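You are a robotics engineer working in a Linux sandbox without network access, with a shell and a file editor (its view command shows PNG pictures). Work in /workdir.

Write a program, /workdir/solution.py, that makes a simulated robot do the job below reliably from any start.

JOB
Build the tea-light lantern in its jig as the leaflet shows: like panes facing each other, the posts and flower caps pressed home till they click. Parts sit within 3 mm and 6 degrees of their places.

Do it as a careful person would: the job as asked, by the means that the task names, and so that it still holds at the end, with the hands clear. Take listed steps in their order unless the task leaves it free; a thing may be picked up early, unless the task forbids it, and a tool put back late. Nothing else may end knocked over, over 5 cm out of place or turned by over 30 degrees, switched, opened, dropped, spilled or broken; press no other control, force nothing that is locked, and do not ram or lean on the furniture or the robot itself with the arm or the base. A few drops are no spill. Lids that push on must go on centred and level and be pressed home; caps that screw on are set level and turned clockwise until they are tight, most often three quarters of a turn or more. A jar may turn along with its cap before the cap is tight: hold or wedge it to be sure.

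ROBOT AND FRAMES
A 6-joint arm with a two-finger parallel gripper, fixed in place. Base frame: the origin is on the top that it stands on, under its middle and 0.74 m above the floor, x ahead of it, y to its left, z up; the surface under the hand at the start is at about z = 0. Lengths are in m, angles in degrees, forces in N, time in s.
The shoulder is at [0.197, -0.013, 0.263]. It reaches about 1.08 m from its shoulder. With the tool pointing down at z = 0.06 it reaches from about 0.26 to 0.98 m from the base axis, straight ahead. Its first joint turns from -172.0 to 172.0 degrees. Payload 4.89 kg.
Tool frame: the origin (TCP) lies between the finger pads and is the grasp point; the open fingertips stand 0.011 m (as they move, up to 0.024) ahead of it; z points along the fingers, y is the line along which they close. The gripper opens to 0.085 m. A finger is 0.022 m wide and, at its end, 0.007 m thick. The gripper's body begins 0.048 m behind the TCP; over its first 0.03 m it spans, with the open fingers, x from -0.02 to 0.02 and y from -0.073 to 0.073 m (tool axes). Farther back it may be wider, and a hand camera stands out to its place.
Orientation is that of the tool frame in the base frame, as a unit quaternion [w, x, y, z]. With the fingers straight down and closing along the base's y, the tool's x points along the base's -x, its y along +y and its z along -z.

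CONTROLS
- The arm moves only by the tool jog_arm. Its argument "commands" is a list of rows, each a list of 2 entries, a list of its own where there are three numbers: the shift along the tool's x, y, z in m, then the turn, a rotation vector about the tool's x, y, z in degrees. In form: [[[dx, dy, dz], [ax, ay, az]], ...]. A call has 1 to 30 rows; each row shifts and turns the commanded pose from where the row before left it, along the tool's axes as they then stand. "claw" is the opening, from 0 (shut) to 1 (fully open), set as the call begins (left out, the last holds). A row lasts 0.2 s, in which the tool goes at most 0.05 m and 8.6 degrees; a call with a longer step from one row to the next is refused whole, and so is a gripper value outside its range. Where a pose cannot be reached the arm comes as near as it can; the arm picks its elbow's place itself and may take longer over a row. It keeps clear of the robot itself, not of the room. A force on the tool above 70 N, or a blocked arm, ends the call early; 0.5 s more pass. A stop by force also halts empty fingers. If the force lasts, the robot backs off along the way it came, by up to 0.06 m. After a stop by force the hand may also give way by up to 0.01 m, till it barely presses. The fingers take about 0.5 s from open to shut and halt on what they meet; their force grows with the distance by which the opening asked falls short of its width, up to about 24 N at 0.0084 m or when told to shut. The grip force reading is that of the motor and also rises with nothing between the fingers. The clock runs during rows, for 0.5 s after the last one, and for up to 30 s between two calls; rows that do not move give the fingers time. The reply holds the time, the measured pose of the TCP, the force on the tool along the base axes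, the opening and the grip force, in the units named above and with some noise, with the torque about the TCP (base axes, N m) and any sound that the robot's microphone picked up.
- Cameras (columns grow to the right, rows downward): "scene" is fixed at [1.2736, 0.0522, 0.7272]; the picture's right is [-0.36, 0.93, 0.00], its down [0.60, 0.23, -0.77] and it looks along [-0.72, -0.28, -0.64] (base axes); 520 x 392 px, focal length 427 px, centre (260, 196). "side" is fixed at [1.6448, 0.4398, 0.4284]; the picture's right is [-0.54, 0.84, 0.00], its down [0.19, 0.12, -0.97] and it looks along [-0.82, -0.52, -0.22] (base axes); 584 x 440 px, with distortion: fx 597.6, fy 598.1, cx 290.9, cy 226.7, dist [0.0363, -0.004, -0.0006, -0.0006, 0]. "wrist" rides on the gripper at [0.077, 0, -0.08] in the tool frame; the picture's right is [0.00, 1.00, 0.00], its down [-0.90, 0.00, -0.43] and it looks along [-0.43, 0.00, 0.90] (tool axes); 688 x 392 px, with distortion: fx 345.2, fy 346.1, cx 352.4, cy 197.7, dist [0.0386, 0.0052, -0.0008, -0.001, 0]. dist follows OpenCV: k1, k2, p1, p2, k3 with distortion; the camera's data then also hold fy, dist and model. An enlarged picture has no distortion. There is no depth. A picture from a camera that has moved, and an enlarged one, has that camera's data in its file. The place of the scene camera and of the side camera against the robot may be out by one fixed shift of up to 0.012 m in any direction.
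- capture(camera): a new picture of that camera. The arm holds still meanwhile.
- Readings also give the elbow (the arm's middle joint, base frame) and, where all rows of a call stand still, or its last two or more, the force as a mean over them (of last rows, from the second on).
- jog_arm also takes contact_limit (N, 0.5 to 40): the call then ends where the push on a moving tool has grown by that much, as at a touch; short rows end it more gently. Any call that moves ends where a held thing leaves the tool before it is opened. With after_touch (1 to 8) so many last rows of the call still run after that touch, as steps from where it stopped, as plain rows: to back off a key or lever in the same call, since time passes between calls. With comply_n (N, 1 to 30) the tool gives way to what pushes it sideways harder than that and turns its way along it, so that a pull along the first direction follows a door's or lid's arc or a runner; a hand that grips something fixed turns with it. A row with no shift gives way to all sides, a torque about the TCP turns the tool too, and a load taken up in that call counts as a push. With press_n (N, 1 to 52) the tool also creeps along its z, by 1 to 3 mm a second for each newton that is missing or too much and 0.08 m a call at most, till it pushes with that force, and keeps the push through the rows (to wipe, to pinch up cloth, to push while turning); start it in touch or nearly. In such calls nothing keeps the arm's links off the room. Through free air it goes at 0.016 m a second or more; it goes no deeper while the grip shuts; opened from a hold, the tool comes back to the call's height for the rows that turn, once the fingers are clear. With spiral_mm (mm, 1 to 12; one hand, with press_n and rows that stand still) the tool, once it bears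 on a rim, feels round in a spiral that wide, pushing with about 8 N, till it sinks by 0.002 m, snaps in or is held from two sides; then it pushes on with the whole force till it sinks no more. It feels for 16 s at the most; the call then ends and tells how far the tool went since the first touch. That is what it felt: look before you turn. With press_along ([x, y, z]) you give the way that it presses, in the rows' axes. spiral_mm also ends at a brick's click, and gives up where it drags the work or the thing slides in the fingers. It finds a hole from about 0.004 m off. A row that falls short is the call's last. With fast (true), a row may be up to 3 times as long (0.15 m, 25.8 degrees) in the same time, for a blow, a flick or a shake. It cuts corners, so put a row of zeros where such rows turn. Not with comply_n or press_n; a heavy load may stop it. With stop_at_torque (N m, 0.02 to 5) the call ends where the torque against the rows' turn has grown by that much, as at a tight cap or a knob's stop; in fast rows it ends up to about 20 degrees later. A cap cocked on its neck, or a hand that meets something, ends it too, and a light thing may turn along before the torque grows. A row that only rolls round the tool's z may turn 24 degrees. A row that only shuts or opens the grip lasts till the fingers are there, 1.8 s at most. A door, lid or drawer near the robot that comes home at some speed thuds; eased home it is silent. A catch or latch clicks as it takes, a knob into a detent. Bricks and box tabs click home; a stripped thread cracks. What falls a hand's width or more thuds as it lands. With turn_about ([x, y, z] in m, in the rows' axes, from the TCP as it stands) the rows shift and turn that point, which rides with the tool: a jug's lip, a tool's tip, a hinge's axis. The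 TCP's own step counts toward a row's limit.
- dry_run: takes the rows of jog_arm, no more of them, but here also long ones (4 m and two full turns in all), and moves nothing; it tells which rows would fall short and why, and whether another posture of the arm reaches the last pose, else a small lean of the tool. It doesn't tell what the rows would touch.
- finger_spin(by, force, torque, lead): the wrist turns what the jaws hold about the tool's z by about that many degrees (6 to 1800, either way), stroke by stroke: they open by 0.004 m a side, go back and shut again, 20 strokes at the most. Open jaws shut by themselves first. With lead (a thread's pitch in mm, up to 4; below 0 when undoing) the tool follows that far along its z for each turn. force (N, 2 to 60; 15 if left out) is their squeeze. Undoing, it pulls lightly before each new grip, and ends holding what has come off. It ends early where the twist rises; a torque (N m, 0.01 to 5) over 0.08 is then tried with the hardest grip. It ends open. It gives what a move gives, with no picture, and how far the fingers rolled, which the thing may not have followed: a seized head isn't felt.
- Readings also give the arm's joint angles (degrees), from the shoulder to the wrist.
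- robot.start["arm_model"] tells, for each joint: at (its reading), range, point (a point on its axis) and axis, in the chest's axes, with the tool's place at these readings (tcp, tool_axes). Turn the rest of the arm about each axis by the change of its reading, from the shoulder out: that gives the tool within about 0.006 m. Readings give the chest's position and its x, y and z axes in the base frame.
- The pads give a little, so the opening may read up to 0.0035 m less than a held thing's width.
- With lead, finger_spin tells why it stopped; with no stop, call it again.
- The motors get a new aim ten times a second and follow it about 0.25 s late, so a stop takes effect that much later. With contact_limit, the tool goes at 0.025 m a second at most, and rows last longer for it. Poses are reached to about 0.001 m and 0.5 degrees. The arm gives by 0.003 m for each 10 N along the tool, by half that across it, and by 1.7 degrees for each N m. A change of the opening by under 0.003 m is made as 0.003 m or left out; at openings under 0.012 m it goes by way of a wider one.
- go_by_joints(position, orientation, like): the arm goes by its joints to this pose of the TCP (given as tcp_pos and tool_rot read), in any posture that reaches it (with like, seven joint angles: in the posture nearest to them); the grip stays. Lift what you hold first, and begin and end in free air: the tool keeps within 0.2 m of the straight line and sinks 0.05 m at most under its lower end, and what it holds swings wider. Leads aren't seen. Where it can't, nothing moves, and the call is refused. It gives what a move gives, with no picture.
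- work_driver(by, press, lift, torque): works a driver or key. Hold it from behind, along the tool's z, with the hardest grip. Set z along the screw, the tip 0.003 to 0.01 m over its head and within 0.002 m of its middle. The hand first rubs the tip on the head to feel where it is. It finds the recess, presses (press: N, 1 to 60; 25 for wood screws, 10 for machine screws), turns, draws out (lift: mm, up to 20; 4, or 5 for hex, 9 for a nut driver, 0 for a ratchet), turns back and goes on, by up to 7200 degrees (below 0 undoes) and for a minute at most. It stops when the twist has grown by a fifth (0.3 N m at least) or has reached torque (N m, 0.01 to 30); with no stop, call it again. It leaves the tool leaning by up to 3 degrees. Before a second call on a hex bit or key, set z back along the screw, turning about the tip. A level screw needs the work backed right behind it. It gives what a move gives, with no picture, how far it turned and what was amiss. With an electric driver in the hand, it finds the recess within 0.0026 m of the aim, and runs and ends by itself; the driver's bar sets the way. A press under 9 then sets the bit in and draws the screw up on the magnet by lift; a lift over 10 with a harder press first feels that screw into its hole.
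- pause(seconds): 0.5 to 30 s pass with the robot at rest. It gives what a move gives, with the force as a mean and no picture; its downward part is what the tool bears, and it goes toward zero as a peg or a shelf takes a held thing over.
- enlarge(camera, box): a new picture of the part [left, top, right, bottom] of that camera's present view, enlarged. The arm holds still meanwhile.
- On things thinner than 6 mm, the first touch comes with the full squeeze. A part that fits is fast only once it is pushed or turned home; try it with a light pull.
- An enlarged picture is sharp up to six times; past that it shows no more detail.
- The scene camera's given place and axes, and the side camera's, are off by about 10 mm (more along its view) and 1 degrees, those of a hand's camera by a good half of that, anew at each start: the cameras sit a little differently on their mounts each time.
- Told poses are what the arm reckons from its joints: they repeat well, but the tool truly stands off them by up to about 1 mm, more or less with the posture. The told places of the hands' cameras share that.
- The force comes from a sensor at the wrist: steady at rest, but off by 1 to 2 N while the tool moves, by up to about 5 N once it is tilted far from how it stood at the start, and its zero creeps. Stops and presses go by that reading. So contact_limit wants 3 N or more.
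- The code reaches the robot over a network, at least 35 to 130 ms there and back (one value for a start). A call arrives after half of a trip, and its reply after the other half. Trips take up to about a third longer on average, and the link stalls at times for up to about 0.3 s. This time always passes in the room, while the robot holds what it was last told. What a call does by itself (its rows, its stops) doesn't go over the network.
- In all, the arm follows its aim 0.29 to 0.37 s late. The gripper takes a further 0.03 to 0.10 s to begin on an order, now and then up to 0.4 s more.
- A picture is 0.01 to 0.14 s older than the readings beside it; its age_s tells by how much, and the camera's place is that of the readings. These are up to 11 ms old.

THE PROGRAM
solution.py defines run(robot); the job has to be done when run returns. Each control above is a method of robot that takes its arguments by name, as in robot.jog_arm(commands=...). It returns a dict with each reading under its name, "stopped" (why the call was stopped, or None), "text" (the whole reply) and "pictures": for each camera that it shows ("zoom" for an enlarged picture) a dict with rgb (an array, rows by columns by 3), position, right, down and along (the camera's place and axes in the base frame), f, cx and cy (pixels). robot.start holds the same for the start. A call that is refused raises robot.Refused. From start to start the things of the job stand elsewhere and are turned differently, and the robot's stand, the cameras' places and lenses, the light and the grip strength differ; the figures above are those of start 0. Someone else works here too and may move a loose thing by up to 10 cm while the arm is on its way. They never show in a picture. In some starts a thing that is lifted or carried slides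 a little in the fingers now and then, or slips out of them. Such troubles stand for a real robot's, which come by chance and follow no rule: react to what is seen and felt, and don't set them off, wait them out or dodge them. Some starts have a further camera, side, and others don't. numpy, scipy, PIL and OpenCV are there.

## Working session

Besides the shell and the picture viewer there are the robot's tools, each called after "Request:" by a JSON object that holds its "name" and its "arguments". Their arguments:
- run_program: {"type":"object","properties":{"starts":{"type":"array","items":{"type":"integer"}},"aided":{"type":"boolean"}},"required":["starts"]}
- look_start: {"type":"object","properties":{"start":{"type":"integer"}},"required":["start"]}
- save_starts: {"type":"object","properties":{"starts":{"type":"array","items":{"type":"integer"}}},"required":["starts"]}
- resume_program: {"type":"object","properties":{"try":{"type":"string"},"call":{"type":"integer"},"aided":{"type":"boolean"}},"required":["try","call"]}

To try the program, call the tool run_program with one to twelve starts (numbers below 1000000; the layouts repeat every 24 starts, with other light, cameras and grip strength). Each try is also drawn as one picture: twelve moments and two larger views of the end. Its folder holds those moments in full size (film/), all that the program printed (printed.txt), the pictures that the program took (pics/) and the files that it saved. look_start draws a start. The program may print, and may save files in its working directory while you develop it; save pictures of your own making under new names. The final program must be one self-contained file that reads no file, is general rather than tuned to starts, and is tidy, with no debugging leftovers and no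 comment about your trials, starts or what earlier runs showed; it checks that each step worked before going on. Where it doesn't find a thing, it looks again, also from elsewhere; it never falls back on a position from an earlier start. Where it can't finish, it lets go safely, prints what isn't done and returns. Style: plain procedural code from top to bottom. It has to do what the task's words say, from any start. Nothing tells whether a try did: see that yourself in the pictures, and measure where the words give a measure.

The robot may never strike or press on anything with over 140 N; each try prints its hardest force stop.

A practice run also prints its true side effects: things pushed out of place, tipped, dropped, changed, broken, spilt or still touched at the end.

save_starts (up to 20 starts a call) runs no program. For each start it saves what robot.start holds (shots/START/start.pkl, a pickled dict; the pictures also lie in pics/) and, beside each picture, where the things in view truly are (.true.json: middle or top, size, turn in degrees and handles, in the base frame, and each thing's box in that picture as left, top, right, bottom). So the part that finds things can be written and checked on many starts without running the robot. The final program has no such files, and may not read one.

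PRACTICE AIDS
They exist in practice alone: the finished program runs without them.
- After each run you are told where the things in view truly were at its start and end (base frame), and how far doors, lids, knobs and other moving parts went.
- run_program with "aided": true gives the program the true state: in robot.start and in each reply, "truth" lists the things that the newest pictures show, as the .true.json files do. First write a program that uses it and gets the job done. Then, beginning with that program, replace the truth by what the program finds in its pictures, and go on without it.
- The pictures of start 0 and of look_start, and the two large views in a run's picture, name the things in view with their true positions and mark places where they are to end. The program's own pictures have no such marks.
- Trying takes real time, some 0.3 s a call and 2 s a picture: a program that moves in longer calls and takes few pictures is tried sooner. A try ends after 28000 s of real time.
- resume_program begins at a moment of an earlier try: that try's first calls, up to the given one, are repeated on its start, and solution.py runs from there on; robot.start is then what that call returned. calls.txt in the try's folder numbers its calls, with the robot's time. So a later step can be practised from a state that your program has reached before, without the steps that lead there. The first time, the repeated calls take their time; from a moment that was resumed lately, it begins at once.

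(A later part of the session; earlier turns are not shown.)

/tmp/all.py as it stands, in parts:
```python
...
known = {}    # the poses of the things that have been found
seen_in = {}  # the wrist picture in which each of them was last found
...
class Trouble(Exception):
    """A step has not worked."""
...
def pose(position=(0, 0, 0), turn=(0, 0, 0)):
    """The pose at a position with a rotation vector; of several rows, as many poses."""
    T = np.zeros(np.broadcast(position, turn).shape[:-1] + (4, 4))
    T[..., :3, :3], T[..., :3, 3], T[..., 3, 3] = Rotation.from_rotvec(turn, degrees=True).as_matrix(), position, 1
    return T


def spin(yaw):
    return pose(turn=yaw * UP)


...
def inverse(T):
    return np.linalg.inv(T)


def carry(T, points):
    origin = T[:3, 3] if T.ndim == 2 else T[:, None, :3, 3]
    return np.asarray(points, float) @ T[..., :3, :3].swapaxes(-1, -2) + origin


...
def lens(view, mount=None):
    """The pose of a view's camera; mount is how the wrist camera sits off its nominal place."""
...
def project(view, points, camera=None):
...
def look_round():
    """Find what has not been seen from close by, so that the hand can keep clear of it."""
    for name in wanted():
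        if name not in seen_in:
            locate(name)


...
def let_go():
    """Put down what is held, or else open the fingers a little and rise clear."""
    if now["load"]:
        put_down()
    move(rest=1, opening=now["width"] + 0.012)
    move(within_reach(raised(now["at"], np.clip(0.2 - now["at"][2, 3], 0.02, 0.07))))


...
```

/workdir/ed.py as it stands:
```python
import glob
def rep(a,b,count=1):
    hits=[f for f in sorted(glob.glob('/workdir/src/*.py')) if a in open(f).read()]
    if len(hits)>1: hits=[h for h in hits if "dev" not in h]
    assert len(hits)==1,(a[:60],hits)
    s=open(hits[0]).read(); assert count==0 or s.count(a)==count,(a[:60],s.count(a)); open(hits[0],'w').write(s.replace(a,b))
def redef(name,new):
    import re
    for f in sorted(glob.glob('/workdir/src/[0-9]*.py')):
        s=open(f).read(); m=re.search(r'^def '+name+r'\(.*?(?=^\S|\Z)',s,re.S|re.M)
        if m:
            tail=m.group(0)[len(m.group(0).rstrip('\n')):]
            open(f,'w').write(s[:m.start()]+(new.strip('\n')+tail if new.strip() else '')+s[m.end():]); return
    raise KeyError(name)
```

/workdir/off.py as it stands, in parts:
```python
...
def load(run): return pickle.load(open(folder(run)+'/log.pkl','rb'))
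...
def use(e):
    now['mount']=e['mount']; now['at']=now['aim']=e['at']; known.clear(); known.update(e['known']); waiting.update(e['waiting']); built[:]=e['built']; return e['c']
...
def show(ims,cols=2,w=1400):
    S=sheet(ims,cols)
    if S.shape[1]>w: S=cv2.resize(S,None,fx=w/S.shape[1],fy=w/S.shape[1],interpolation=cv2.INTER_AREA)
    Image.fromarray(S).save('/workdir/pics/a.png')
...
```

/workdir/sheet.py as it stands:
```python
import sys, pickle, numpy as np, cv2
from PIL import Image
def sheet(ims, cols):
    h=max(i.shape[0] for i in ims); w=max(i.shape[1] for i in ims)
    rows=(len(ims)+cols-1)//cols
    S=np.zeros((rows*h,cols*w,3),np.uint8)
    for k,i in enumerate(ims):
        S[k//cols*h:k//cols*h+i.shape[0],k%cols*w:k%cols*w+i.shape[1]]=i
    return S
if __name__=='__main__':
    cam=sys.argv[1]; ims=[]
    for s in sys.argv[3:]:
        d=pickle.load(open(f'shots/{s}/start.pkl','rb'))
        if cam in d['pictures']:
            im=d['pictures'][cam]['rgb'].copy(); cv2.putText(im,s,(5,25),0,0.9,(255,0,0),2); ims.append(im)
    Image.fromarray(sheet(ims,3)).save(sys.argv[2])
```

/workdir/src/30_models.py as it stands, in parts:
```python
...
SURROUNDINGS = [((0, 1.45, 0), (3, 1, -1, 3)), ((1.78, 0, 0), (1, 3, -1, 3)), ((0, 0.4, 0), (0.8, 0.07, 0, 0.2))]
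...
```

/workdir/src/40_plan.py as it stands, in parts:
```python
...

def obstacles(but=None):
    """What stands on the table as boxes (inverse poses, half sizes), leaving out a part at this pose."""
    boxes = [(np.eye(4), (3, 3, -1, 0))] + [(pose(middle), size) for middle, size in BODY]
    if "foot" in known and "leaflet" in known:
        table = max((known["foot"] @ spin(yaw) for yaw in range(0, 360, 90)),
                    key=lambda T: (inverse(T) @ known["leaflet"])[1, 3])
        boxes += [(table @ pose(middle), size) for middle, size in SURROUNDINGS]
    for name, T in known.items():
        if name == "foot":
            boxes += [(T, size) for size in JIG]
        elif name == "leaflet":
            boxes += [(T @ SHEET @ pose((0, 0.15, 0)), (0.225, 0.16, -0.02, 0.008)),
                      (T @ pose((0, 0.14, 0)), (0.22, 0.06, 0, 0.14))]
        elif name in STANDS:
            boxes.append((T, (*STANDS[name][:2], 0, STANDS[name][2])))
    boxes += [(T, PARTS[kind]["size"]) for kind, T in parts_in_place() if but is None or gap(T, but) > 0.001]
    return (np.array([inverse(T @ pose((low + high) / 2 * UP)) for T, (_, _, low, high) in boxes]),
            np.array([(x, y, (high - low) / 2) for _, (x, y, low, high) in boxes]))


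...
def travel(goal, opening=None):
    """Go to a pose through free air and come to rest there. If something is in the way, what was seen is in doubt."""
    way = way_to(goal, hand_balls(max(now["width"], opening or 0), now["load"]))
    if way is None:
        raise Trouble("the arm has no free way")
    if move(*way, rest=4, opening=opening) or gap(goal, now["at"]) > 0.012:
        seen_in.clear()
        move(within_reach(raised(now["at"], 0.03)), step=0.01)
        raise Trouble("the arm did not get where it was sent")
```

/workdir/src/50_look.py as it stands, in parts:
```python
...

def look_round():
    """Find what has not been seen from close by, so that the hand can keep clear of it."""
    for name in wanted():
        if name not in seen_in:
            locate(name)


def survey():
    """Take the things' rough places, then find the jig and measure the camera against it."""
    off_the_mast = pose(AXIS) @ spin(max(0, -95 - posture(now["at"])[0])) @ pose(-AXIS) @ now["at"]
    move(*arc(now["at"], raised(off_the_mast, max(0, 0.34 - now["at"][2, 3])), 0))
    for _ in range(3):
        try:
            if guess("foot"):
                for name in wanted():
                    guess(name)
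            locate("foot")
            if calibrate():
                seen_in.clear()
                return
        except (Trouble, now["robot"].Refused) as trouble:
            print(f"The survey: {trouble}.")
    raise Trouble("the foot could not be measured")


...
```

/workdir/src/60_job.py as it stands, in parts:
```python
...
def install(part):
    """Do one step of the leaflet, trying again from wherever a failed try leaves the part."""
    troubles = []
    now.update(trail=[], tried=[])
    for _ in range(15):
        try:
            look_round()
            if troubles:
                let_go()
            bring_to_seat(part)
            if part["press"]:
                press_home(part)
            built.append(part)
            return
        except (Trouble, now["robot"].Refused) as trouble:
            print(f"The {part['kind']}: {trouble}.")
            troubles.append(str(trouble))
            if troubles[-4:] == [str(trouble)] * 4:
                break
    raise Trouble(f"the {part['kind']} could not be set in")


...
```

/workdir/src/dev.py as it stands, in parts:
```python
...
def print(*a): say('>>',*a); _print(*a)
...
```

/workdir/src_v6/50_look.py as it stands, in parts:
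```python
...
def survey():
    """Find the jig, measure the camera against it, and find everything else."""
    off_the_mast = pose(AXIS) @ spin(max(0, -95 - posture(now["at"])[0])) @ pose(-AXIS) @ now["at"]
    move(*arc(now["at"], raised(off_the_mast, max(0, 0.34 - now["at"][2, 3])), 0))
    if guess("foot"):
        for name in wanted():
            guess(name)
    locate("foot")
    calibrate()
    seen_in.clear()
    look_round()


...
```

Request:
{"name": "run_program", "arguments": {"starts": [98,99,100,101,102,103,104,105,106,107,108,109], "aided": true}}

```text
start 98: the program ran to its end; ended at 495 s after 335 calls; force stops 0; side effects: none; picture: runs/046_start98/film.png
truly, at the start (base frame, m): brass cup middle [0.639, -0.122, 0.006], turned 7.0 degrees; pink tea light middle [0.542, -0.1, 0.008], turned -101.0 degrees; orange pane middle [0.394, -0.388, 0.054], turned -175.0 degrees; blue pane middle [0.279, -0.399, 0.054], turned -175.0 degrees; orange pane middle [0.284, -0.456, 0.054], turned -175.0 degrees; blue pane middle [0.399, -0.445, 0.054], turned -175.0 degrees; roof frame middle [0.715, -0.258, 0.011], turned -177.0 degrees; corner post middle [0.406, -0.176, 0.068], turned 163.0 degrees; corner post middle [0.354, -0.16, 0.068], turned 163.0 degrees; corner post middle [0.301, -0.144, 0.068], turned 163.0 degrees; corner post middle [0.249, -0.128, 0.068], turned 163.0 degrees; flower cap middle [0.924, -0.175, 0.026], turned 167.0 degrees; flower cap middle [0.912, -0.226, 0.026], turned -143.0 degrees; flower cap middle [0.9, -0.276, 0.026], turned -93.0 degrees; flower cap middle [0.889, -0.327, 0.026], turned -43.0 degrees; post stand middle [0.327, -0.152, 0.01], turned 163.0 degrees
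truly, at the end (base frame, m): brass cup middle [0.55, -0.286, 0.033], turned -7.0 degrees; pink tea light middle [0.55, -0.286, 0.037], turned -130.0 degrees; orange pane middle [0.551, -0.237, 0.075], turned -180.0 degrees; blue pane middle [0.598, -0.286, 0.075], turned -90.0 degrees; orange pane middle [0.551, -0.334, 0.075], turned -180.0 degrees; blue pane middle [0.503, -0.286, 0.075], turned -90.0 degrees; roof frame middle [0.55, -0.286, 0.136], turned 180.0 degrees; corner post middle [0.598, -0.238, 0.075], turned -180.0 degrees; corner post middle [0.502, -0.238, 0.075], turned -180.0 degrees; corner post middle [0.502, -0.334, 0.075], turned -180.0 degrees; corner post middle [0.598, -0.334, 0.075], turned 180.0 degrees; flower cap middle [0.503, -0.238, 0.144], turned 134.0 degrees; flower cap middle [0.599, -0.238, 0.144], turned -145.0 degrees; flower cap middle [0.502, -0.334, 0.144], turned -95.0 degrees; flower cap middle [0.598, -0.334, 0.144], turned -60.0 degrees; lantern foot middle [0.55, -0.286, 0.02], turned -180.0 degrees
The lantern is built.

start 99: the program ran to its end; ended at 512 s after 341 calls; force stops 0; side effects: none; picture: runs/046_start99/film.png
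truly, at the start (base frame, m): brass cup middle [0.364, -0.585, 0.006], turned -99.0 degrees; pink tea light middle [0.043, -0.666, 0.008], turned -97.0 degrees; orange pane middle [0.354, -0.836, 0.054], turned -112.0 degrees; blue pane middle [0.311, -0.943, 0.054], turned -112.0 degrees; orange pane middle [0.364, -0.964, 0.054], turned -112.0 degrees; blue pane middle [0.407, -0.857, 0.054], turned -112.0 degrees; roof frame middle [0.155, -0.288, 0.011], turned 85.0 degrees; corner post middle [0.077, -0.747, 0.068], turned -73.0 degrees; corner post middle [0.093, -0.799, 0.068], turned -73.0 degrees; corner post middle [0.109, -0.852, 0.068], turned -73.0 degrees; corner post middle [0.125, -0.905, 0.068], turned -73.0 degrees; flower cap middle [0.296, -0.265, 0.026], turned -106.0 degrees; flower cap middle [0.346, -0.279, 0.026], turned -56.0 degrees; flower cap middle [0.396, -0.294, 0.026], turned -6.0 degrees; flower cap middle [0.445, -0.308, 0.026], turned 44.0 degrees; peg strip middle [0.371, -0.286, 0.014], turned -106.0 degrees
truly, at the end (base frame, m): brass cup middle [0.236, -0.601, 0.033], turned -115.0 degrees; pink tea light middle [0.235, -0.601, 0.037], turned -81.0 degrees; orange pane middle [0.236, -0.553, 0.075], turned -180.0 degrees; blue pane middle [0.284, -0.6, 0.075], turned -90.0 degrees; orange pane middle [0.235, -0.648, 0.075], turned -179.0 degrees; blue pane middle [0.188, -0.6, 0.075], turned 90.0 degrees; roof frame middle [0.236, -0.6, 0.136], turned 90.0 degrees; corner post middle [0.187, -0.552, 0.075], turned -90.0 degrees; corner post middle [0.283, -0.552, 0.075], turned -90.0 degrees; corner post middle [0.188, -0.648, 0.075], turned -90.0 degrees; corner post middle [0.284, -0.648, 0.075], turned -90.0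 degrees; flower cap middle [0.284, -0.552, 0.144], turned -105.0 degrees; flower cap middle [0.188, -0.552, 0.144], turned -54.0 degrees; flower cap middle [0.188, -0.648, 0.144], turned -50.0 degrees; flower cap middle [0.284, -0.648, 0.144], turned 15.0 degrees; lantern foot middle [0.235, -0.6, 0.02], turned -90.0 degrees
The lantern is built.

start 100: the program ran to its end; ended at 532 s after 348 calls; force stops 0; side effects: none; picture: runs/046_start100/film.png
truly, at the start (base frame, m): brass cup middle [0.708, -0.192, 0.006], turned 113.0 degrees; pink tea light middle [0.751, -0.099, 0.008], turned 116.0 degrees; orange pane middle [0.34, -0.332, 0.054], turned -150.0 degrees; orange pane middle [0.27, -0.439, 0.054], turned -150.0 degrees; blue pane middle [0.369, -0.381, 0.054], turned -150.0 degrees; roof frame middle [0.783, -0.421, 0.011], turned 94.0 degrees; corner post middle [0.474, -0.085, 0.068], turned -155.0 degrees; corner post middle [0.424, -0.108, 0.068], turned -155.0 degrees; corner post middle [0.374, -0.131, 0.068], turned -155.0 degrees; corner post middle [0.324, -0.155, 0.068], turned -155.0 degrees; flower cap middle [0.965, -0.148, 0.026], turned 168.0 degrees; flower cap middle [0.955, -0.199, 0.026], turned -142.0 degrees; flower cap middle [0.944, -0.25, 0.026], turned -92.0 degrees; flower cap middle [0.933, -0.301, 0.026], turned -42.0 degrees; leaflet middle [0.53, -0.629, 0.133], turned -176.0 degrees; pane stand middle [0.305, -0.386, 0.013], turned -150.0 degrees
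truly, at the end (base frame, m): brass cup middle [0.55, -0.285, 0.033], turned 105.0 degrees; pink tea light middle [0.551, -0.286, 0.037], turned 130.0 degrees; orange pane middle [0.551, -0.238, 0.075], turned -180.0 degrees; blue pane middle [0.599, -0.284, 0.075], turned -90.0 degrees; orange pane middle [0.55, -0.333, 0.075], turned -180.0 degrees; blue pane middle [0.503, -0.285, 0.075], turned -90.0 degrees; roof frame middle [0.551, -0.285, 0.136], turned 91.0 degrees; corner post middle [0.598, -0.237, 0.075], turned -180.0 degrees; corner post middle [0.502, -0.237, 0.075], turned -180.0 degrees; corner post middle [0.503, -0.333, 0.075], turned -180.0 degrees; corner post middle [0.599, -0.333, 0.075], turned -180.0 degrees; flower cap middle [0.598, -0.237, 0.144], turned 136.0 degrees; flower cap middle [0.599, -0.333, 0.144], turned -147.0 degrees; flower cap middle [0.503, -0.334, 0.144], turned -110.0 degrees; flower cap middle [0.502, -0.238, 0.144], turned -60.0 degrees; lantern foot middle [0.55, -0.285, 0.02], turned -180.0 degrees
The lantern is built.

start 101: the program ran to its end; ended at 516 s after 338 calls; force stops 0; side effects: none; picture: runs/046_start101/film.png
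truly, at the start (base frame, m): brass cup middle [0.412, -0.315, 0.006], turned -73.0 degrees; pink tea light middle [0.283, 0.003, 0.008], turned -91.0 degrees; orange pane middle [0.815, -0.124, 0.054], turned 9.0 degrees; blue pane middle [0.928, -0.106, 0.054], turned 9.0 degrees; orange pane middle [0.919, -0.05, 0.054], turned 9.0 degrees; blue pane middle [0.806, -0.068, 0.054], turned 9.0 degrees; roof frame middle [0.434, -0.055, 0.011], turned -111.0 degrees; corner post middle [0.812, -0.309, 0.068], turned 0.0 degrees; corner post middle [0.867, -0.31, 0.068], turned 0.0 degrees; corner post middle [0.922, -0.31, 0.068], turned 0.0 degrees; corner post middle [0.977, -0.31, 0.068], turned 0.0 degrees; flower cap middle [0.278, -0.353, 0.026], turned 5.0 degrees; flower cap middle [0.273, -0.301, 0.026], turned 55.0 degrees; flower cap middle [0.269, -0.25, 0.026], turned 105.0 degrees; flower cap middle [0.265, -0.198, 0.026], turned 155.0 degrees; peg strip middle [0.271, -0.276, 0.014], turned 5.0 degrees
truly, at the end (base frame, m): brass cup middle [0.6, -0.165, 0.033], turned -43.0 degrees; pink tea light middle [0.601, -0.165, 0.037], turned -88.0 degrees; orange pane middle [0.601, -0.118, 0.075], turned 0.0 degrees; blue pane middle [0.648, -0.166, 0.075], turned -90.0 degrees; orange pane middle [0.601, -0.214, 0.075], turned 0.0 degrees; blue pane middle [0.553, -0.166, 0.075], turned -90.0 degrees; roof frame middle [0.601, -0.166, 0.136], turned -90.0 degrees; corner post middle [0.648, -0.118, 0.075], turned -1.0 degrees; corner post middle [0.552, -0.118, 0.075], turned 0.0 degrees; corner post middle [0.552, -0.214, 0.075], turned 0.0 degrees; corner post middle [0.648, -0.214, 0.075], turned 91.0 degrees; flower cap middle [0.649, -0.118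, 0.144], turned 75.0 degrees; flower cap middle [0.553, -0.117, 0.144], turned 125.0 degrees; flower cap middle [0.552, -0.213, 0.144], turned 147.0 degrees; flower cap middle [0.648, -0.214, 0.144], turned -135.0 degrees; lantern foot middle [0.6, -0.166, 0.02], turned 0.0 degrees
The lantern is built.

start 102: the program ran to its end; ended at 594 s after 369 calls; force stops 0; side effects: none; picture: runs/046_start102/film.png
truly, at the start (base frame, m): brass cup middle [0.408, -0.417, 0.006], turned -55.0 degrees; pink tea light middle [0.271, -0.133, 0.008], turned -59.0 degrees; orange pane middle [0.801, -0.295, 0.054], turned -58.0 degrees; blue pane middle [0.861, -0.393, 0.054], turned -58.0 degrees; orange pane middle [0.91, -0.363, 0.054], turned -58.0 degrees; blue pane middle [0.849, -0.265, 0.054], turned -58.0 degrees; roof frame middle [0.453, -0.137, 0.011], turned -137.0 degrees; corner post middle [0.632, -0.52, 0.068], turned -28.0 degrees; corner post middle [0.68, -0.546, 0.068], turned -28.0 degrees; corner post middle [0.728, -0.572, 0.068], turned -28.0 degrees; corner post middle [0.777, -0.598, 0.068], turned -28.0 degrees; flower cap middle [0.364, 0.054, 0.026], turned -69.0 degrees; flower cap middle [0.412, 0.073, 0.026], turned -19.0 degrees; flower cap middle [0.46, 0.092, 0.026], turned 31.0 degrees; flower cap middle [0.509, 0.111, 0.026], turned 81.0 degrees; leaflet middle [0.803, 0.007, 0.133], turned -43.0 degrees
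truly, at the end (base frame, m): brass cup middle [0.592, -0.258, 0.033], turned -46.0 degrees; pink tea light middle [0.591, -0.257, 0.037], turned 13.0 degrees; orange pane middle [0.557, -0.225, 0.075], turned -135.0 degrees; blue pane middle [0.626, -0.224, 0.075], turned -45.0 degrees; orange pane middle [0.626, -0.292, 0.075], turned -135.0 degrees; blue pane middle [0.557, -0.293, 0.075], turned -45.0 degrees; roof frame middle [0.591, -0.259, 0.136], turned -135.0 degrees; corner post middle [0.523, -0.258, 0.075], turned -45.0 degrees; corner post middle [0.591, -0.19, 0.075], turned -45.0 degrees; corner post middle [0.591, -0.326, 0.075], turned -45.0 degrees; corner post middle [0.659, -0.258, 0.075], turned -135.0 degrees; flower cap middle [0.659, -0.259, 0.144], turned -90.0 degrees; flower cap middle [0.591, -0.327, 0.144], turned -70.0 degrees; flower cap middle [0.523, -0.259, 0.144], turned -20.0 degrees; flower cap middle [0.591, -0.191, 0.144], turned 30.0 degrees; lantern foot middle [0.591, -0.258, 0.02], turned -45.0 degrees
The cup: it slipped out of the fingers.
The lantern is built.

start 103: the program ran to its end; ended at 503 s after 335 calls; force stops 0; side effects: none; picture: runs/046_start103/film.png
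truly, at the start (base frame, m): brass cup middle [0.472, 0.346, 0.006], turned -17.0 degrees; pink tea light middle [0.565, 0.422, 0.008], turned -103.0 degrees; orange pane middle [0.435, 0.005, 0.054], turned -117.0 degrees; blue pane middle [0.383, -0.098, 0.054], turned -117.0 degrees; orange pane middle [0.433, -0.124, 0.054], turned -117.0 degrees; blue pane middle [0.486, -0.021, 0.054], turned -117.0 degrees; roof frame middle [0.772, 0.324, 0.011], turned 106.0 degrees; corner post middle [0.4, 0.18, 0.068], turned -159.0 degrees; corner post middle [0.349, 0.16, 0.068], turned -159.0 degrees; corner post middle [0.297, 0.14, 0.068], turned -159.0 degrees; corner post middle [0.246, 0.12, 0.068], turned -159.0 degrees; flower cap middle [0.748, 0.584, 0.026], turned -138.0 degrees; flower cap middle [0.782, 0.545, 0.026], turned -88.0 degrees; flower cap middle [0.817, 0.506, 0.026], turned -38.0 degrees; flower cap middle [0.852, 0.468, 0.026], turned 12.0 degrees
truly, at the end (base frame, m): brass cup middle [0.591, 0.187, 0.033], turned -33.0 degrees; pink tea light middle [0.59, 0.187, 0.037], turned -119.0 degrees; orange pane middle [0.557, 0.222, 0.075], turned -135.0 degrees; blue pane middle [0.625, 0.222, 0.075], turned -45.0 degrees; orange pane middle [0.625, 0.154, 0.075], turned -135.0 degrees; blue pane middle [0.557, 0.153, 0.075], turned -45.0 degrees; roof frame middle [0.591, 0.188, 0.136], turned 135.0 degrees; corner post middle [0.591, 0.256, 0.075], turned -136.0 degrees; corner post middle [0.523, 0.188, 0.075], turned -136.0 degrees; corner post middle [0.59, 0.12, 0.075], turned -136.0 degrees; corner post middle [0.659, 0.187, 0.075], turned -135.0 degrees; flower cap middle [0.592, 0.256, 0.144], turned 180.0 degrees; flower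 cap middle [0.524, 0.188, 0.144], turned -115.0 degrees; flower cap middle [0.591, 0.12, 0.144], turned -80.0 degrees; flower cap middle [0.659, 0.188, 0.144], turned 0.0 degrees; lantern foot middle [0.591, 0.188, 0.02], turned -135.0 degrees
The lantern is built.

start 104: the program ran to its end; ended at 516 s after 341 calls; force stops 0; side effects: none; picture: runs/046_start104/film.png
truly, at the start (base frame, m): brass cup middle [0.609, 0.002, 0.006], turned 20.0 degrees; pink tea light middle [0.84, 0.002, 0.008], turned -47.0 degrees; orange pane middle [0.338, -0.22, 0.054], turned -170.0 degrees; blue pane middle [0.225, -0.239, 0.054], turned -170.0 degrees; orange pane middle [0.234, -0.295, 0.054], turned -170.0 degrees; blue pane middle [0.348, -0.276, 0.054], turned -170.0 degrees; roof frame middle [0.801, -0.233, 0.011], turned -151.0 degrees; corner post middle [0.434, -0.057, 0.068], turned 151.0 degrees; corner post middle [0.386, -0.03, 0.068], turned 151.0 degrees; corner post middle [0.338, -0.003, 0.068], turned 151.0 degrees; corner post middle [0.29, 0.024, 0.068], turned 151.0 degrees; flower cap middle [0.951, -0.092, 0.026], turned -171.0 degrees; flower cap middle [0.959, -0.143, 0.026], turned -121.0 degrees; flower cap middle [0.967, -0.194, 0.026], turned -71.0 degrees; flower cap middle [0.975, -0.246, 0.026], turned -21.0 degrees; post stand middle [0.362, -0.017, 0.01], turned 151.0 degrees
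truly, at the end (base frame, m): brass cup middle [0.549, -0.185, 0.033], turned 3.0 degrees; pink tea light middle [0.55, -0.184, 0.037], turned -140.0 degrees; orange pane middle [0.549, -0.137, 0.075], turned 180.0 degrees; blue pane middle [0.597, -0.185, 0.075], turned -90.0 degrees; orange pane middle [0.549, -0.232, 0.075], turned 180.0 degrees; blue pane middle [0.501, -0.184, 0.075], turned -90.0 degrees; roof frame middle [0.55, -0.185, 0.136], turned 180.0 degrees; corner post middle [0.597, -0.137, 0.075], turned 180.0 degrees; corner post middle [0.501, -0.137, 0.075], turned 180.0 degrees; corner post middle [0.501, -0.233, 0.075], turned 180.0 degrees; corner post middle [0.597, -0.233, 0.075], turned 180.0 degrees; flower cap middle [0.598, -0.137, 0.144], turned 165.0 degrees; flower cap middle [0.502, -0.137, 0.144], turned -146.0 degrees; flower cap middle [0.598, -0.233, 0.144], turned -81.0 degrees; flower cap middle [0.502, -0.233, 0.144], turned -60.0 degrees; lantern foot middle [0.549, -0.185, 0.02], turned 180.0 degrees
The lantern is built.

start 105: the program ran to its end; ended at 496 s after 343 calls; force stops 0; side effects: none; picture: runs/046_start105/film.png
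truly, at the start (base frame, m): brass cup middle [0.791, -0.124, 0.006], turned 40.0 degrees; pink tea light middle [0.605, -0.102, 0.008], turned 65.0 degrees; orange pane middle [0.291, -0.339, 0.054], turned -161.0 degrees; blue pane middle [0.182, -0.377, 0.054], turned -161.0 degrees; orange pane middle [0.201, -0.431, 0.054], turned -161.0 degrees; blue pane middle [0.31, -0.393, 0.054], turned -161.0 degrees; roof frame middle [0.758, -0.317, 0.011], turned -58.0 degrees; corner post middle [0.419, -0.072, 0.068], turned -161.0 degrees; corner post middle [0.367, -0.089, 0.068], turned -161.0 degrees; corner post middle [0.315, -0.107, 0.068], turned -161.0 degrees; corner post middle [0.263, -0.125, 0.068], turned -161.0 degrees; flower cap middle [0.932, -0.213, 0.026], turned -178.0 degrees; flower cap middle [0.934, -0.265, 0.026], turned -128.0 degrees; flower cap middle [0.936, -0.317, 0.026], turned -78.0 degrees; flower cap middle [0.937, -0.369, 0.026], turned -28.0 degrees; lantern foot middle [0.55, -0.285, 0.02], turned 180.0 degrees
truly, at the end (base frame, m): brass cup middle [0.55, -0.287, 0.033], turned 11.0 degrees; pink tea light middle [0.55, -0.286, 0.037], turned 79.0 degrees; orange pane middle [0.551, -0.334, 0.075], turned 180.0 degrees; blue pane middle [0.598, -0.286, 0.075], turned -90.0 degrees; orange pane middle [0.551, -0.238, 0.075], turned 180.0 degrees; blue pane middle [0.503, -0.286, 0.075], turned -90.0 degrees; roof frame middle [0.551, -0.286, 0.136], turned -90.0 degrees; corner post middle [0.598, -0.238, 0.075], turned 180.0 degrees; corner post middle [0.502, -0.238, 0.075], turned 180.0 degrees; corner post middle [0.502, -0.334, 0.075], turned 180.0 degrees; corner post middle [0.598, -0.334, 0.075], turned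 -180.0 degrees; flower cap middle [0.599, -0.239, 0.144], turned 165.0 degrees; flower cap middle [0.503, -0.238, 0.144], turned -145.0 degrees; flower cap middle [0.503, -0.334, 0.144], turned -96.0 degrees; flower cap middle [0.599, -0.335, 0.144], turned -15.0 degrees; lantern foot middle [0.55, -0.286, 0.02], turned 180.0 degrees
The lantern is built.

start 106: the program ran to its end; ended at 538 s after 340 calls; force stops 0; side effects: none; picture: runs/046_start106/film.png
truly, at the start (base frame, m): brass cup middle [0.666, -0.038, 0.006], turned 130.0 degrees; pink tea light middle [0.634, -0.167, 0.008], turned 167.0 degrees; orange pane middle [0.38, -0.336, 0.054], turned 168.0 degrees; blue pane middle [0.267, -0.313, 0.054], turned 168.0 degrees; orange pane middle [0.256, -0.368, 0.054], turned 168.0 degrees; blue pane middle [0.368, -0.392, 0.054], turned 168.0 degrees; roof frame middle [0.733, -0.345, 0.011], turned 166.0 degrees; corner post middle [0.428, -0.09, 0.068], turned -155.0 degrees; corner post middle [0.378, -0.113, 0.068], turned -155.0 degrees; corner post middle [0.328, -0.135, 0.068], turned -155.0 degrees; corner post middle [0.278, -0.158, 0.068], turned -155.0 degrees; flower cap middle [0.872, -0.181, 0.026], turned -148.0 degrees; flower cap middle [0.899, -0.225, 0.026], turned -98.0 degrees; flower cap middle [0.927, -0.269, 0.026], turned -48.0 degrees; flower cap middle [0.955, -0.312, 0.026], turned 2.0 degrees; post stand middle [0.353, -0.124, 0.01], turned -155.0 degrees
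truly, at the end (base frame, m): brass cup middle [0.551, -0.286, 0.033], turned 102.0 degrees; pink tea light middle [0.551, -0.286, 0.037], turned -177.0 degrees; orange pane middle [0.502, -0.285, 0.075], turned -90.0 degrees; blue pane middle [0.55, -0.334, 0.075], turned -180.0 degrees; orange pane middle [0.598, -0.286, 0.075], turned -90.0 degrees; blue pane middle [0.551, -0.238, 0.075], turned 180.0 degrees; roof frame middle [0.55, -0.286, 0.136], turned 180.0 degrees; corner post middle [0.503, -0.334, 0.075], turned 180.0 degrees; corner post middle [0.503, -0.238, 0.075], turned 180.0 degrees; corner post middle [0.599, -0.334, 0.075], turned -180.0 degrees; corner post middle [0.599, -0.238, 0.075], turned -90.0 degrees; flower cap middle [0.502, -0.333, 0.144], turned 180.0 degrees; flower cap middle [0.503, -0.237, 0.144], turned -145.0 degrees; flower cap middle [0.598, -0.334, 0.144], turned -64.0 degrees; flower cap middle [0.599, -0.238, 0.144], turned -30.0 degrees; lantern foot middle [0.551, -0.286, 0.02], turned 180.0 degrees
The lantern is built.

start 107: the program ran to its end; ended at 515 s after 337 calls; force stops 0; side effects: none; picture: runs/046_start107/film.png
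truly, at the start (base frame, m): brass cup middle [0.539, -0.423, 0.006], turned 175.0 degrees; pink tea light middle [0.712, -0.452, 0.008], turned -11.0 degrees; orange pane middle [0.337, -0.371, 0.054], turned 176.0 degrees; blue pane middle [0.222, -0.363, 0.054], turned 176.0 degrees; orange pane middle [0.218, -0.42, 0.054], turned 176.0 degrees; blue pane middle [0.333, -0.427, 0.054], turned 176.0 degrees; roof frame middle [0.677, -0.323, 0.011], turned 83.0 degrees; corner post middle [0.366, -0.232, 0.068], turned 151.0 degrees; corner post middle [0.318, -0.205, 0.068], turned 151.0 degrees; corner post middle [0.27, -0.178, 0.068], turned 151.0 degrees; corner post middle [0.222, -0.151, 0.068], turned 151.0 degrees; flower cap middle [0.882, -0.163, 0.026], turned -143.0 degrees; flower cap middle [0.913, -0.204, 0.026], turned -93.0 degrees; flower cap middle [0.945, -0.246, 0.026], turned -43.0 degrees; flower cap middle [0.976, -0.288, 0.026], turned 7.0 degrees; lantern foot middle [0.5, -0.285, 0.02], turned 180.0 degrees
truly, at the end (base frame, m): brass cup middle [0.5, -0.285, 0.033], turned 177.0 degrees; pink tea light middle [0.501, -0.285, 0.037], turned -27.0 degrees; orange pane middle [0.5, -0.237, 0.075], turned -180.0 degrees; blue pane middle [0.548, -0.285, 0.075], turned -90.0 degrees; orange pane middle [0.501, -0.333, 0.075], turned -180.0 degrees; blue pane middle [0.452, -0.286, 0.075], turned -90.0 degrees; roof frame middle [0.501, -0.286, 0.136], turned 90.0 degrees; corner post middle [0.548, -0.237, 0.075], turned 180.0 degrees; corner post middle [0.452, -0.238, 0.075], turned -180.0 degrees; corner post middle [0.452, -0.334, 0.075], turned -180.0 degrees; corner post middle [0.548, -0.333, 0.075], turned -180.0 degrees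; flower cap middle [0.549, -0.237, 0.144], turned -180.0 degrees; flower cap middle [0.453, -0.238, 0.144], turned -115.0 degrees; flower cap middle [0.453, -0.334, 0.144], turned -81.0 degrees; flower cap middle [0.549, -0.333, 0.144], turned -15.0 degrees; lantern foot middle [0.5, -0.285, 0.02], turned -180.0 degrees
The lantern is built.

start 108: the program ran to its end; ended at 528 s after 348 calls; force stops 0; side effects: none; picture: runs/046_start108/film.png
truly, at the start (base frame, m): brass cup middle [0.742, -0.228, 0.006], turned -164.0 degrees; pink tea light middle [0.513, -0.02, 0.008], turned 72.0 degrees; orange pane middle [0.721, -0.388, 0.054], turned -44.0 degrees; blue pane middle [0.803, -0.469, 0.054], turned -44.0 degrees; orange pane middle [0.843, -0.428, 0.054], turned -44.0 degrees; blue pane middle [0.761, -0.347, 0.054], turned -44.0 degrees; roof frame middle [0.393, -0.374, 0.011], turned -51.0 degrees; corner post middle [0.563, -0.455, 0.068], turned -50.0 degrees; corner post middle [0.598, -0.498, 0.068], turned -50.0 degrees; corner post middle [0.633, -0.54, 0.068], turned -50.0 degrees; corner post middle [0.668, -0.583, 0.068], turned -50.0 degrees; flower cap middle [0.369, 0.028, 0.026], turned -63.0 degrees; flower cap middle [0.416, 0.052, 0.026], turned -13.0 degrees; flower cap middle [0.462, 0.076, 0.026], turned 37.0 degrees; flower cap middle [0.508, 0.1, 0.026], turned 87.0 degrees; post stand middle [0.616, -0.519, 0.01], turned -50.0 degrees
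truly, at the end (base frame, m): brass cup middle [0.592, -0.258, 0.033], turned -179.0 degrees; pink tea light middle [0.591, -0.258, 0.037], turned 74.0 degrees; orange pane middle [0.557, -0.225, 0.075], turned 45.0 degrees; blue pane middle [0.625, -0.224, 0.075], turned -45.0 degrees; orange pane middle [0.625, -0.292, 0.075], turned -135.0 degrees; blue pane middle [0.557, -0.293, 0.075], turned -45.0 degrees; roof frame middle [0.591, -0.258, 0.136], turned -45.0 degrees; corner post middle [0.659, -0.258, 0.075], turned -44.0 degrees; corner post middle [0.591, -0.326, 0.075], turned -45.0 degrees; corner post middle [0.523, -0.258, 0.075], turned -45.0 degrees; corner post middle [0.591, -0.19, 0.075], turned -45.0 degrees; flower cap middle [0.659, -0.258, 0.144], turned -76.0 degrees; flower cap middle [0.591, -0.326, 0.144], turned -70.0 degrees; flower cap middle [0.523, -0.258, 0.144], turned -20.0 degrees; flower cap middle [0.591, -0.19, 0.144], turned 30.0 degrees; lantern foot middle [0.591, -0.258, 0.02], turned -45.0 degrees
The lantern is built.

start 109: the program ran to its end; ended at 526 s after 341 calls; force stops 0; side effects: none; picture: runs/046_start109/film.png
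truly, at the start (base frame, m): brass cup middle [0.58, 0.385, 0.006], turned -74.0 degrees; pink tea light middle [0.637, 0.498, 0.008], turned 129.0 degrees; orange pane middle [0.466, 0.068, 0.054], turned -150.0 degrees; blue pane middle [0.366, 0.01, 0.054], turned -150.0 degrees; orange pane middle [0.395, -0.039, 0.054], turned -150.0 degrees; blue pane middle [0.494, 0.019, 0.054], turned -150.0 degrees; roof frame middle [0.78, 0.265, 0.011], turned 70.0 degrees; corner post middle [0.383, 0.192, 0.068], turned -131.0 degrees; corner post middle [0.347, 0.15, 0.068], turned -131.0 degrees; corner post middle [0.311, 0.109, 0.068], turned -131.0 degrees; corner post middle [0.275, 0.067, 0.068], turned -131.0 degrees; flower cap middle [0.775, 0.5, 0.026], turned -102.0 degrees; flower cap middle [0.826, 0.489, 0.026], turned -52.0 degrees; flower cap middle [0.877, 0.479, 0.026], turned -2.0 degrees; flower cap middle [0.928, 0.468, 0.026], turned 48.0 degrees; lantern foot middle [0.555, 0.223, 0.02], turned -135.0 degrees
truly, at the end (base frame, m): brass cup middle [0.555, 0.224, 0.033], turned -89.0 degrees; pink tea light middle [0.556, 0.223, 0.037], turned 99.0 degrees; orange pane middle [0.521, 0.257, 0.075], turned -135.0 degrees; blue pane middle [0.589, 0.258, 0.075], turned -45.0 degrees; orange pane middle [0.59, 0.19, 0.075], turned -135.0 degrees; blue pane middle [0.522, 0.189, 0.075], turned -45.0 degrees; roof frame middle [0.556, 0.223, 0.136], turned 45.0 degrees; corner post middle [0.555, 0.291, 0.075], turned -135.0 degrees; corner post middle [0.488, 0.223, 0.075], turned -135.0 degrees; corner post middle [0.556, 0.155, 0.075], turned -135.0 degrees; corner post middle [0.623, 0.223, 0.075], turned -135.0 degrees; flower cap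 middle [0.556, 0.291, 0.144], turned -120.0 degrees; flower cap middle [0.488, 0.223, 0.144], turned -55.0 degrees; flower cap middle [0.557, 0.155, 0.144], turned -35.0 degrees; flower cap middle [0.624, 0.223, 0.144], turned 60.0 degrees; lantern foot middle [0.555, 0.223, 0.02], turned -135.0 degrees
The lantern is built.
```

```bash
cd /workdir && python3 - <<'E'
from off import *
d='runs/045_start0/'
I=[np.array(Image.open(d+f'leaf{i}.png').convert('RGB')) for i in range(4)]
def crop(im,x0,y0,x1,y1,k=3):
    c=cv2.resize(im[y0:y1,x0:x1],None,fx=k,fy=k,interpolation=cv2.INTER_CUBIC)
    return (255*np.clip(c/150.,0,1)**.9).astype(np.uint8)
a=crop(I[0],155,135,385,290); b=crop(I[1],265,165,495,350,2.5); c=crop(I[3],190,170,420,350,2.5)
L=load('46s98'); e=[e for e in L if 'calibrate' in e['tag']][0]; v=use(e); im=v['rgb'].copy()
F=pose((.55,-.285,.027),(0,0,180)); P=project(v,carry(F,[(0,0,0),(.05,0,0),(0,.05,0)]),lens(v,L[-1]['mount'])).astype(int)
cv2.arrowedLine(im,tuple(P[0]),tuple(P[1]),(255,0,0),2); cv2.arrowedLine(im,tuple(P[0]),tuple(P[2]),(0,255,0),2)
show([a,b,c,im],2)
E
```

```text
(no output)
```

View /workdir/pics/a.png

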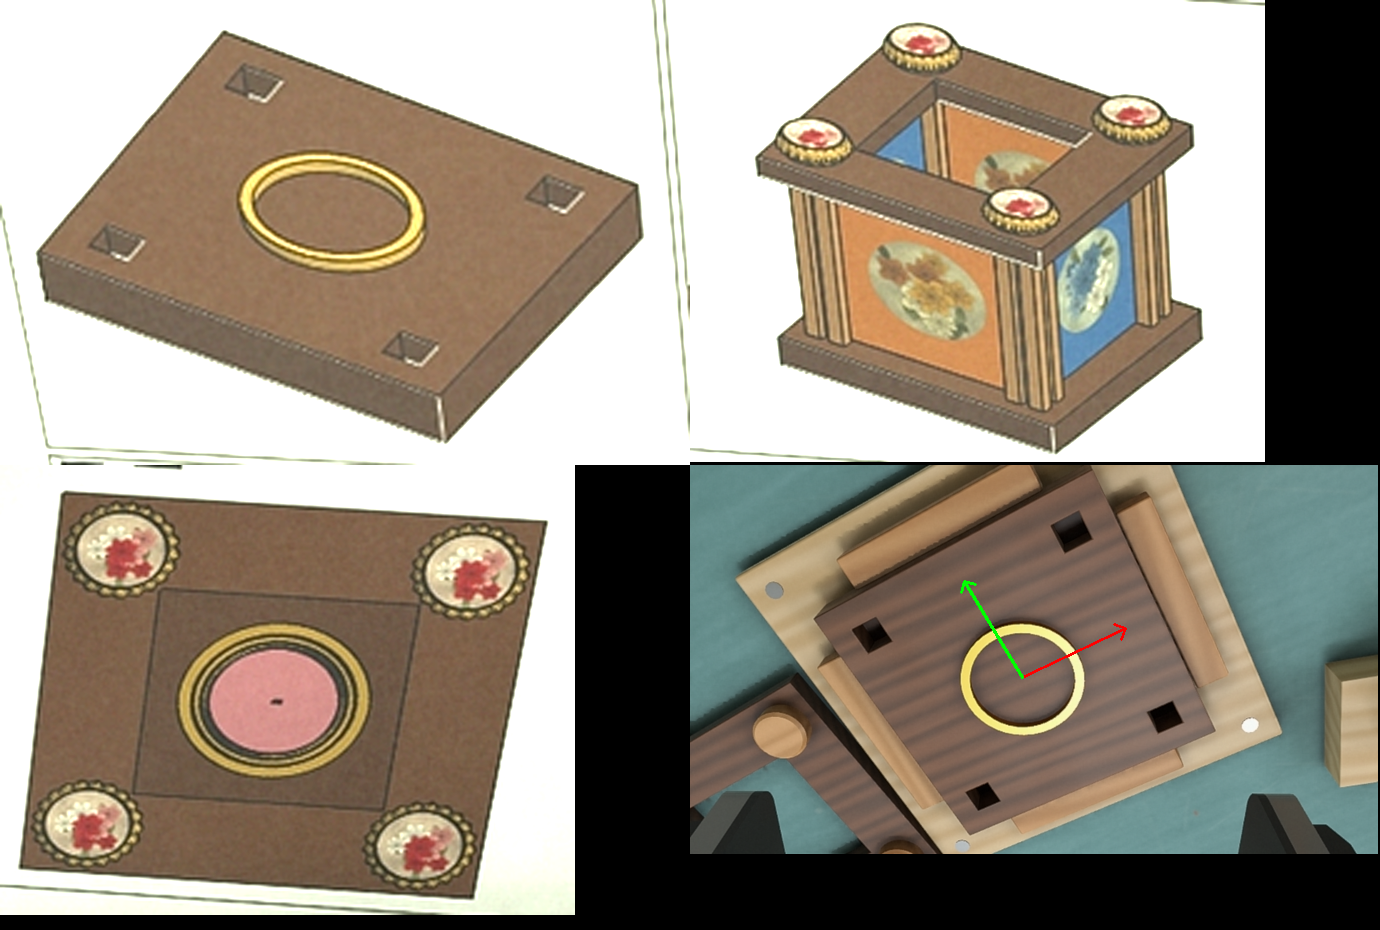

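```bash
cd /workdir && python3 - <<'E'
from ed import *
rep('''        table = max((known["foot"] @ spin(yaw) for yaw in range(0, 360, 90)),
                    key=lambda T: (inverse(T) @ known["leaflet"])[1, 3])
        boxes += [(table @ pose(middle), size) for middle, size in SURROUNDINGS]
''','''        table = facing_leaflet(known["foot"])
        boxes += [(table @ pose(middle), size) for middle, size in SURROUNDINGS]
''')
rep('''def obstacles(but=None):''','''def facing_leaflet(T):
    """The pose of the square foot, turned so that its y points towards the leaflet."""
    return max((T @ spin(yaw) for yaw in range(0, 360, 90)), key=lambda T: (inverse(T) @ known["leaflet"])[1, 3])


def obstacles(but=None):''')
rep('''                seen_in.clear()
                return
''','''                seen_in.clear()
                look_round()
                known["foot"] = facing_leaflet(known["foot"])
                return
''')
rep('''"""Take the things' rough places, then find the jig and measure the camera against it."""''','''"""Find the jig, measure the camera against it, and find everything else."""''')
rep('''    raise Trouble("the foot could not be measured")''','''    raise Trouble("the things on the table could not all be found")''')
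rep('''            look_round()
            if troubles:
                let_go()
''','''            if troubles:
                look_round()
                let_go()
''')
E
cat sim.py; python3 - <<'E'
import json,glob,numpy as np
for s in range(24):
    T={}
    for f in glob.glob(f'/workdir/shots/{s}/pics/*.true.json'):
        for t in json.load(open(f))['things']: T[t['name']]=t
    if 'lantern foot' in T and 'leaflet' in T:
        d=np.array(T['leaflet']['centre'])-T['lantern foot']['centre']; a=np.radians(T['lantern foot']['yaw'])
        print(s,round(d[0]*np.cos(a)+d[1]*np.sin(a),2),round(-d[0]*np.sin(a)+d[1]*np.cos(a),2),end='; ')
E
```

```text
"""offline planner test: kinematics only"""
import sys,pickle,numpy as np,time
from off import *
import off
G=globals()
exec(''.join(open(f).read() for f in sorted(glob.glob('/workdir/src/[0-9]*.py'))))
np.set_printoptions(suppress=True,precision=3)
def layouts():
    try: return pickle.load(open('layouts.pkl','rb'))
    except FileNotFoundError: pass
    import tab; out={}
    for s in range(24):
        d=pickle.load(open(f'shots/{s}/start.pkl','rb')); TT=tab.truth(s); known.clear(); now['scene']=view_of(d['pictures']['scene']); waiting.update({kind: SLOTS.get(kind, np.zeros((1, 3))) for kind in PARTS})
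        guess('foot'); [guess(n) for n in wanted()]; sh=[]
        for n,tn in [('cup','brass cup'),('tea light','pink tea light'),('post','corner post'),('pane','pane'),('roof frame','roof frame'),('cap','flower cap')]:
            L=[t for t in TT if tn in t['name']]; c=np.mean([t['centre'] for t in L],0)*[1,1,0]
            if n in known and n!='pane': sh.append(c-known[n][:3,3])
            known[n]=pose(c,L[0]['yaw']*UP) if n=='pane' else pose(c,turn_of(known[n]))
        for n in('foot','leaflet'): known[n]=shifted(known[n],np.median(sh,0))
        out[s]=(dict(known),{k:v for k,v in d.items() if k!='pictures'})
    pickle.dump(out,open('layouts.pkl','wb')); return out
LL=layouts()
class Robot:
    class Refused(Exception): pass
    def __init__(s,d): s.start=d; w,x,y,z=d['tool_rot']; s.T=pose(d['tcp_pos'],Rotation.from_quat([x,y,z,w]).as_rotvec(degrees=True)); s.w=.085; s.t=0; s.worst={}
    def jog_arm(s,commands,claw=None,contact_limit=None,press_n=None,**k):
        for sh,tu in commands:
            assert np.linalg.norm(sh)<=.05 and np.linalg.norm(tu)<=8.6
            s.T=s.T@pose(sh,tu); s.t+=.2 if not contact_limit else max(.2,np.linalg.norm(sh)/.025)
            p=posture(s.T); b=obstacles(); r=room(s.T,hand_balls(s.w),b)
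            if 'foot' in known and 'leaflet' in known: s.worst['wall']=min(s.worst.get('wall',9),r[2:4].min())
            s.worst['smin']=min(s.worst.get('smin',9),p[2]); s.worst['smax']=max(s.worst.get('smax',0),p[2]); s.worst['roll']=max(s.worst.get('roll',0),abs(p[1]))
        s.t+=.6
        if claw is not None: s.w=max(claw*.0852,now['part']['width'] if claw==0 else 0)
        q=Rotation.from_matrix(s.T[:3,:3]).as_quat()
        return dict(tcp_pos=s.T[:3,3],tool_rot=[q[3],*q[:3]],gripper_width=s.w,stopped='touch' if contact_limit==4 else None,heard='snap' if press_n else None)
    def dry_run(s,commands): assert len(commands)<=30; return dict(text='')
def snap(*a,**k): return {}
def guess(name): known[name]=TRUE[name]; return True
def measure(model,T,*a,**k): return T,1.0,{}
def likeness(*a): return [1.0]
def fit(views,model,T,*a,**k): return T,1.0,np.eye(4)
def visible(*a): return 1.0
def search(view,look,period,near,radius,taken):
    f=sys._getframe(1).f_locals; return TRUE[f['other']],0.9*(f['other']==f['name'])
def colour_at(T): slot=(inverse(known['pane'])@T)[:3,3]; return 'orange' if slot[0]*slot[1]>0 else 'blue'
_install=install
def install(part): now['part']=part; _install(part)
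_choose=choose_hold
def choose_hold(*a):
    h,T=_choose(*a)
    if h['tilt']: TILTS.append((sys._getframe(1).f_code.co_name,h['kind'],int(h['tilt'])))
    return h,T
if __name__=='__main__':
    for s in map(int,sys.argv[1:]):
        TRUE,d=LL[s%24]; TRUE=dict(TRUE); TILTS=[]; r=Robot(d); t0=time.time(); sys.stdout.write(f'{s} ')
        run(r); print('   ',round(r.t),'s',{k:round(float(v),3) for k,v in r.worst.items()},TILTS,round(time.time()-t0))
```

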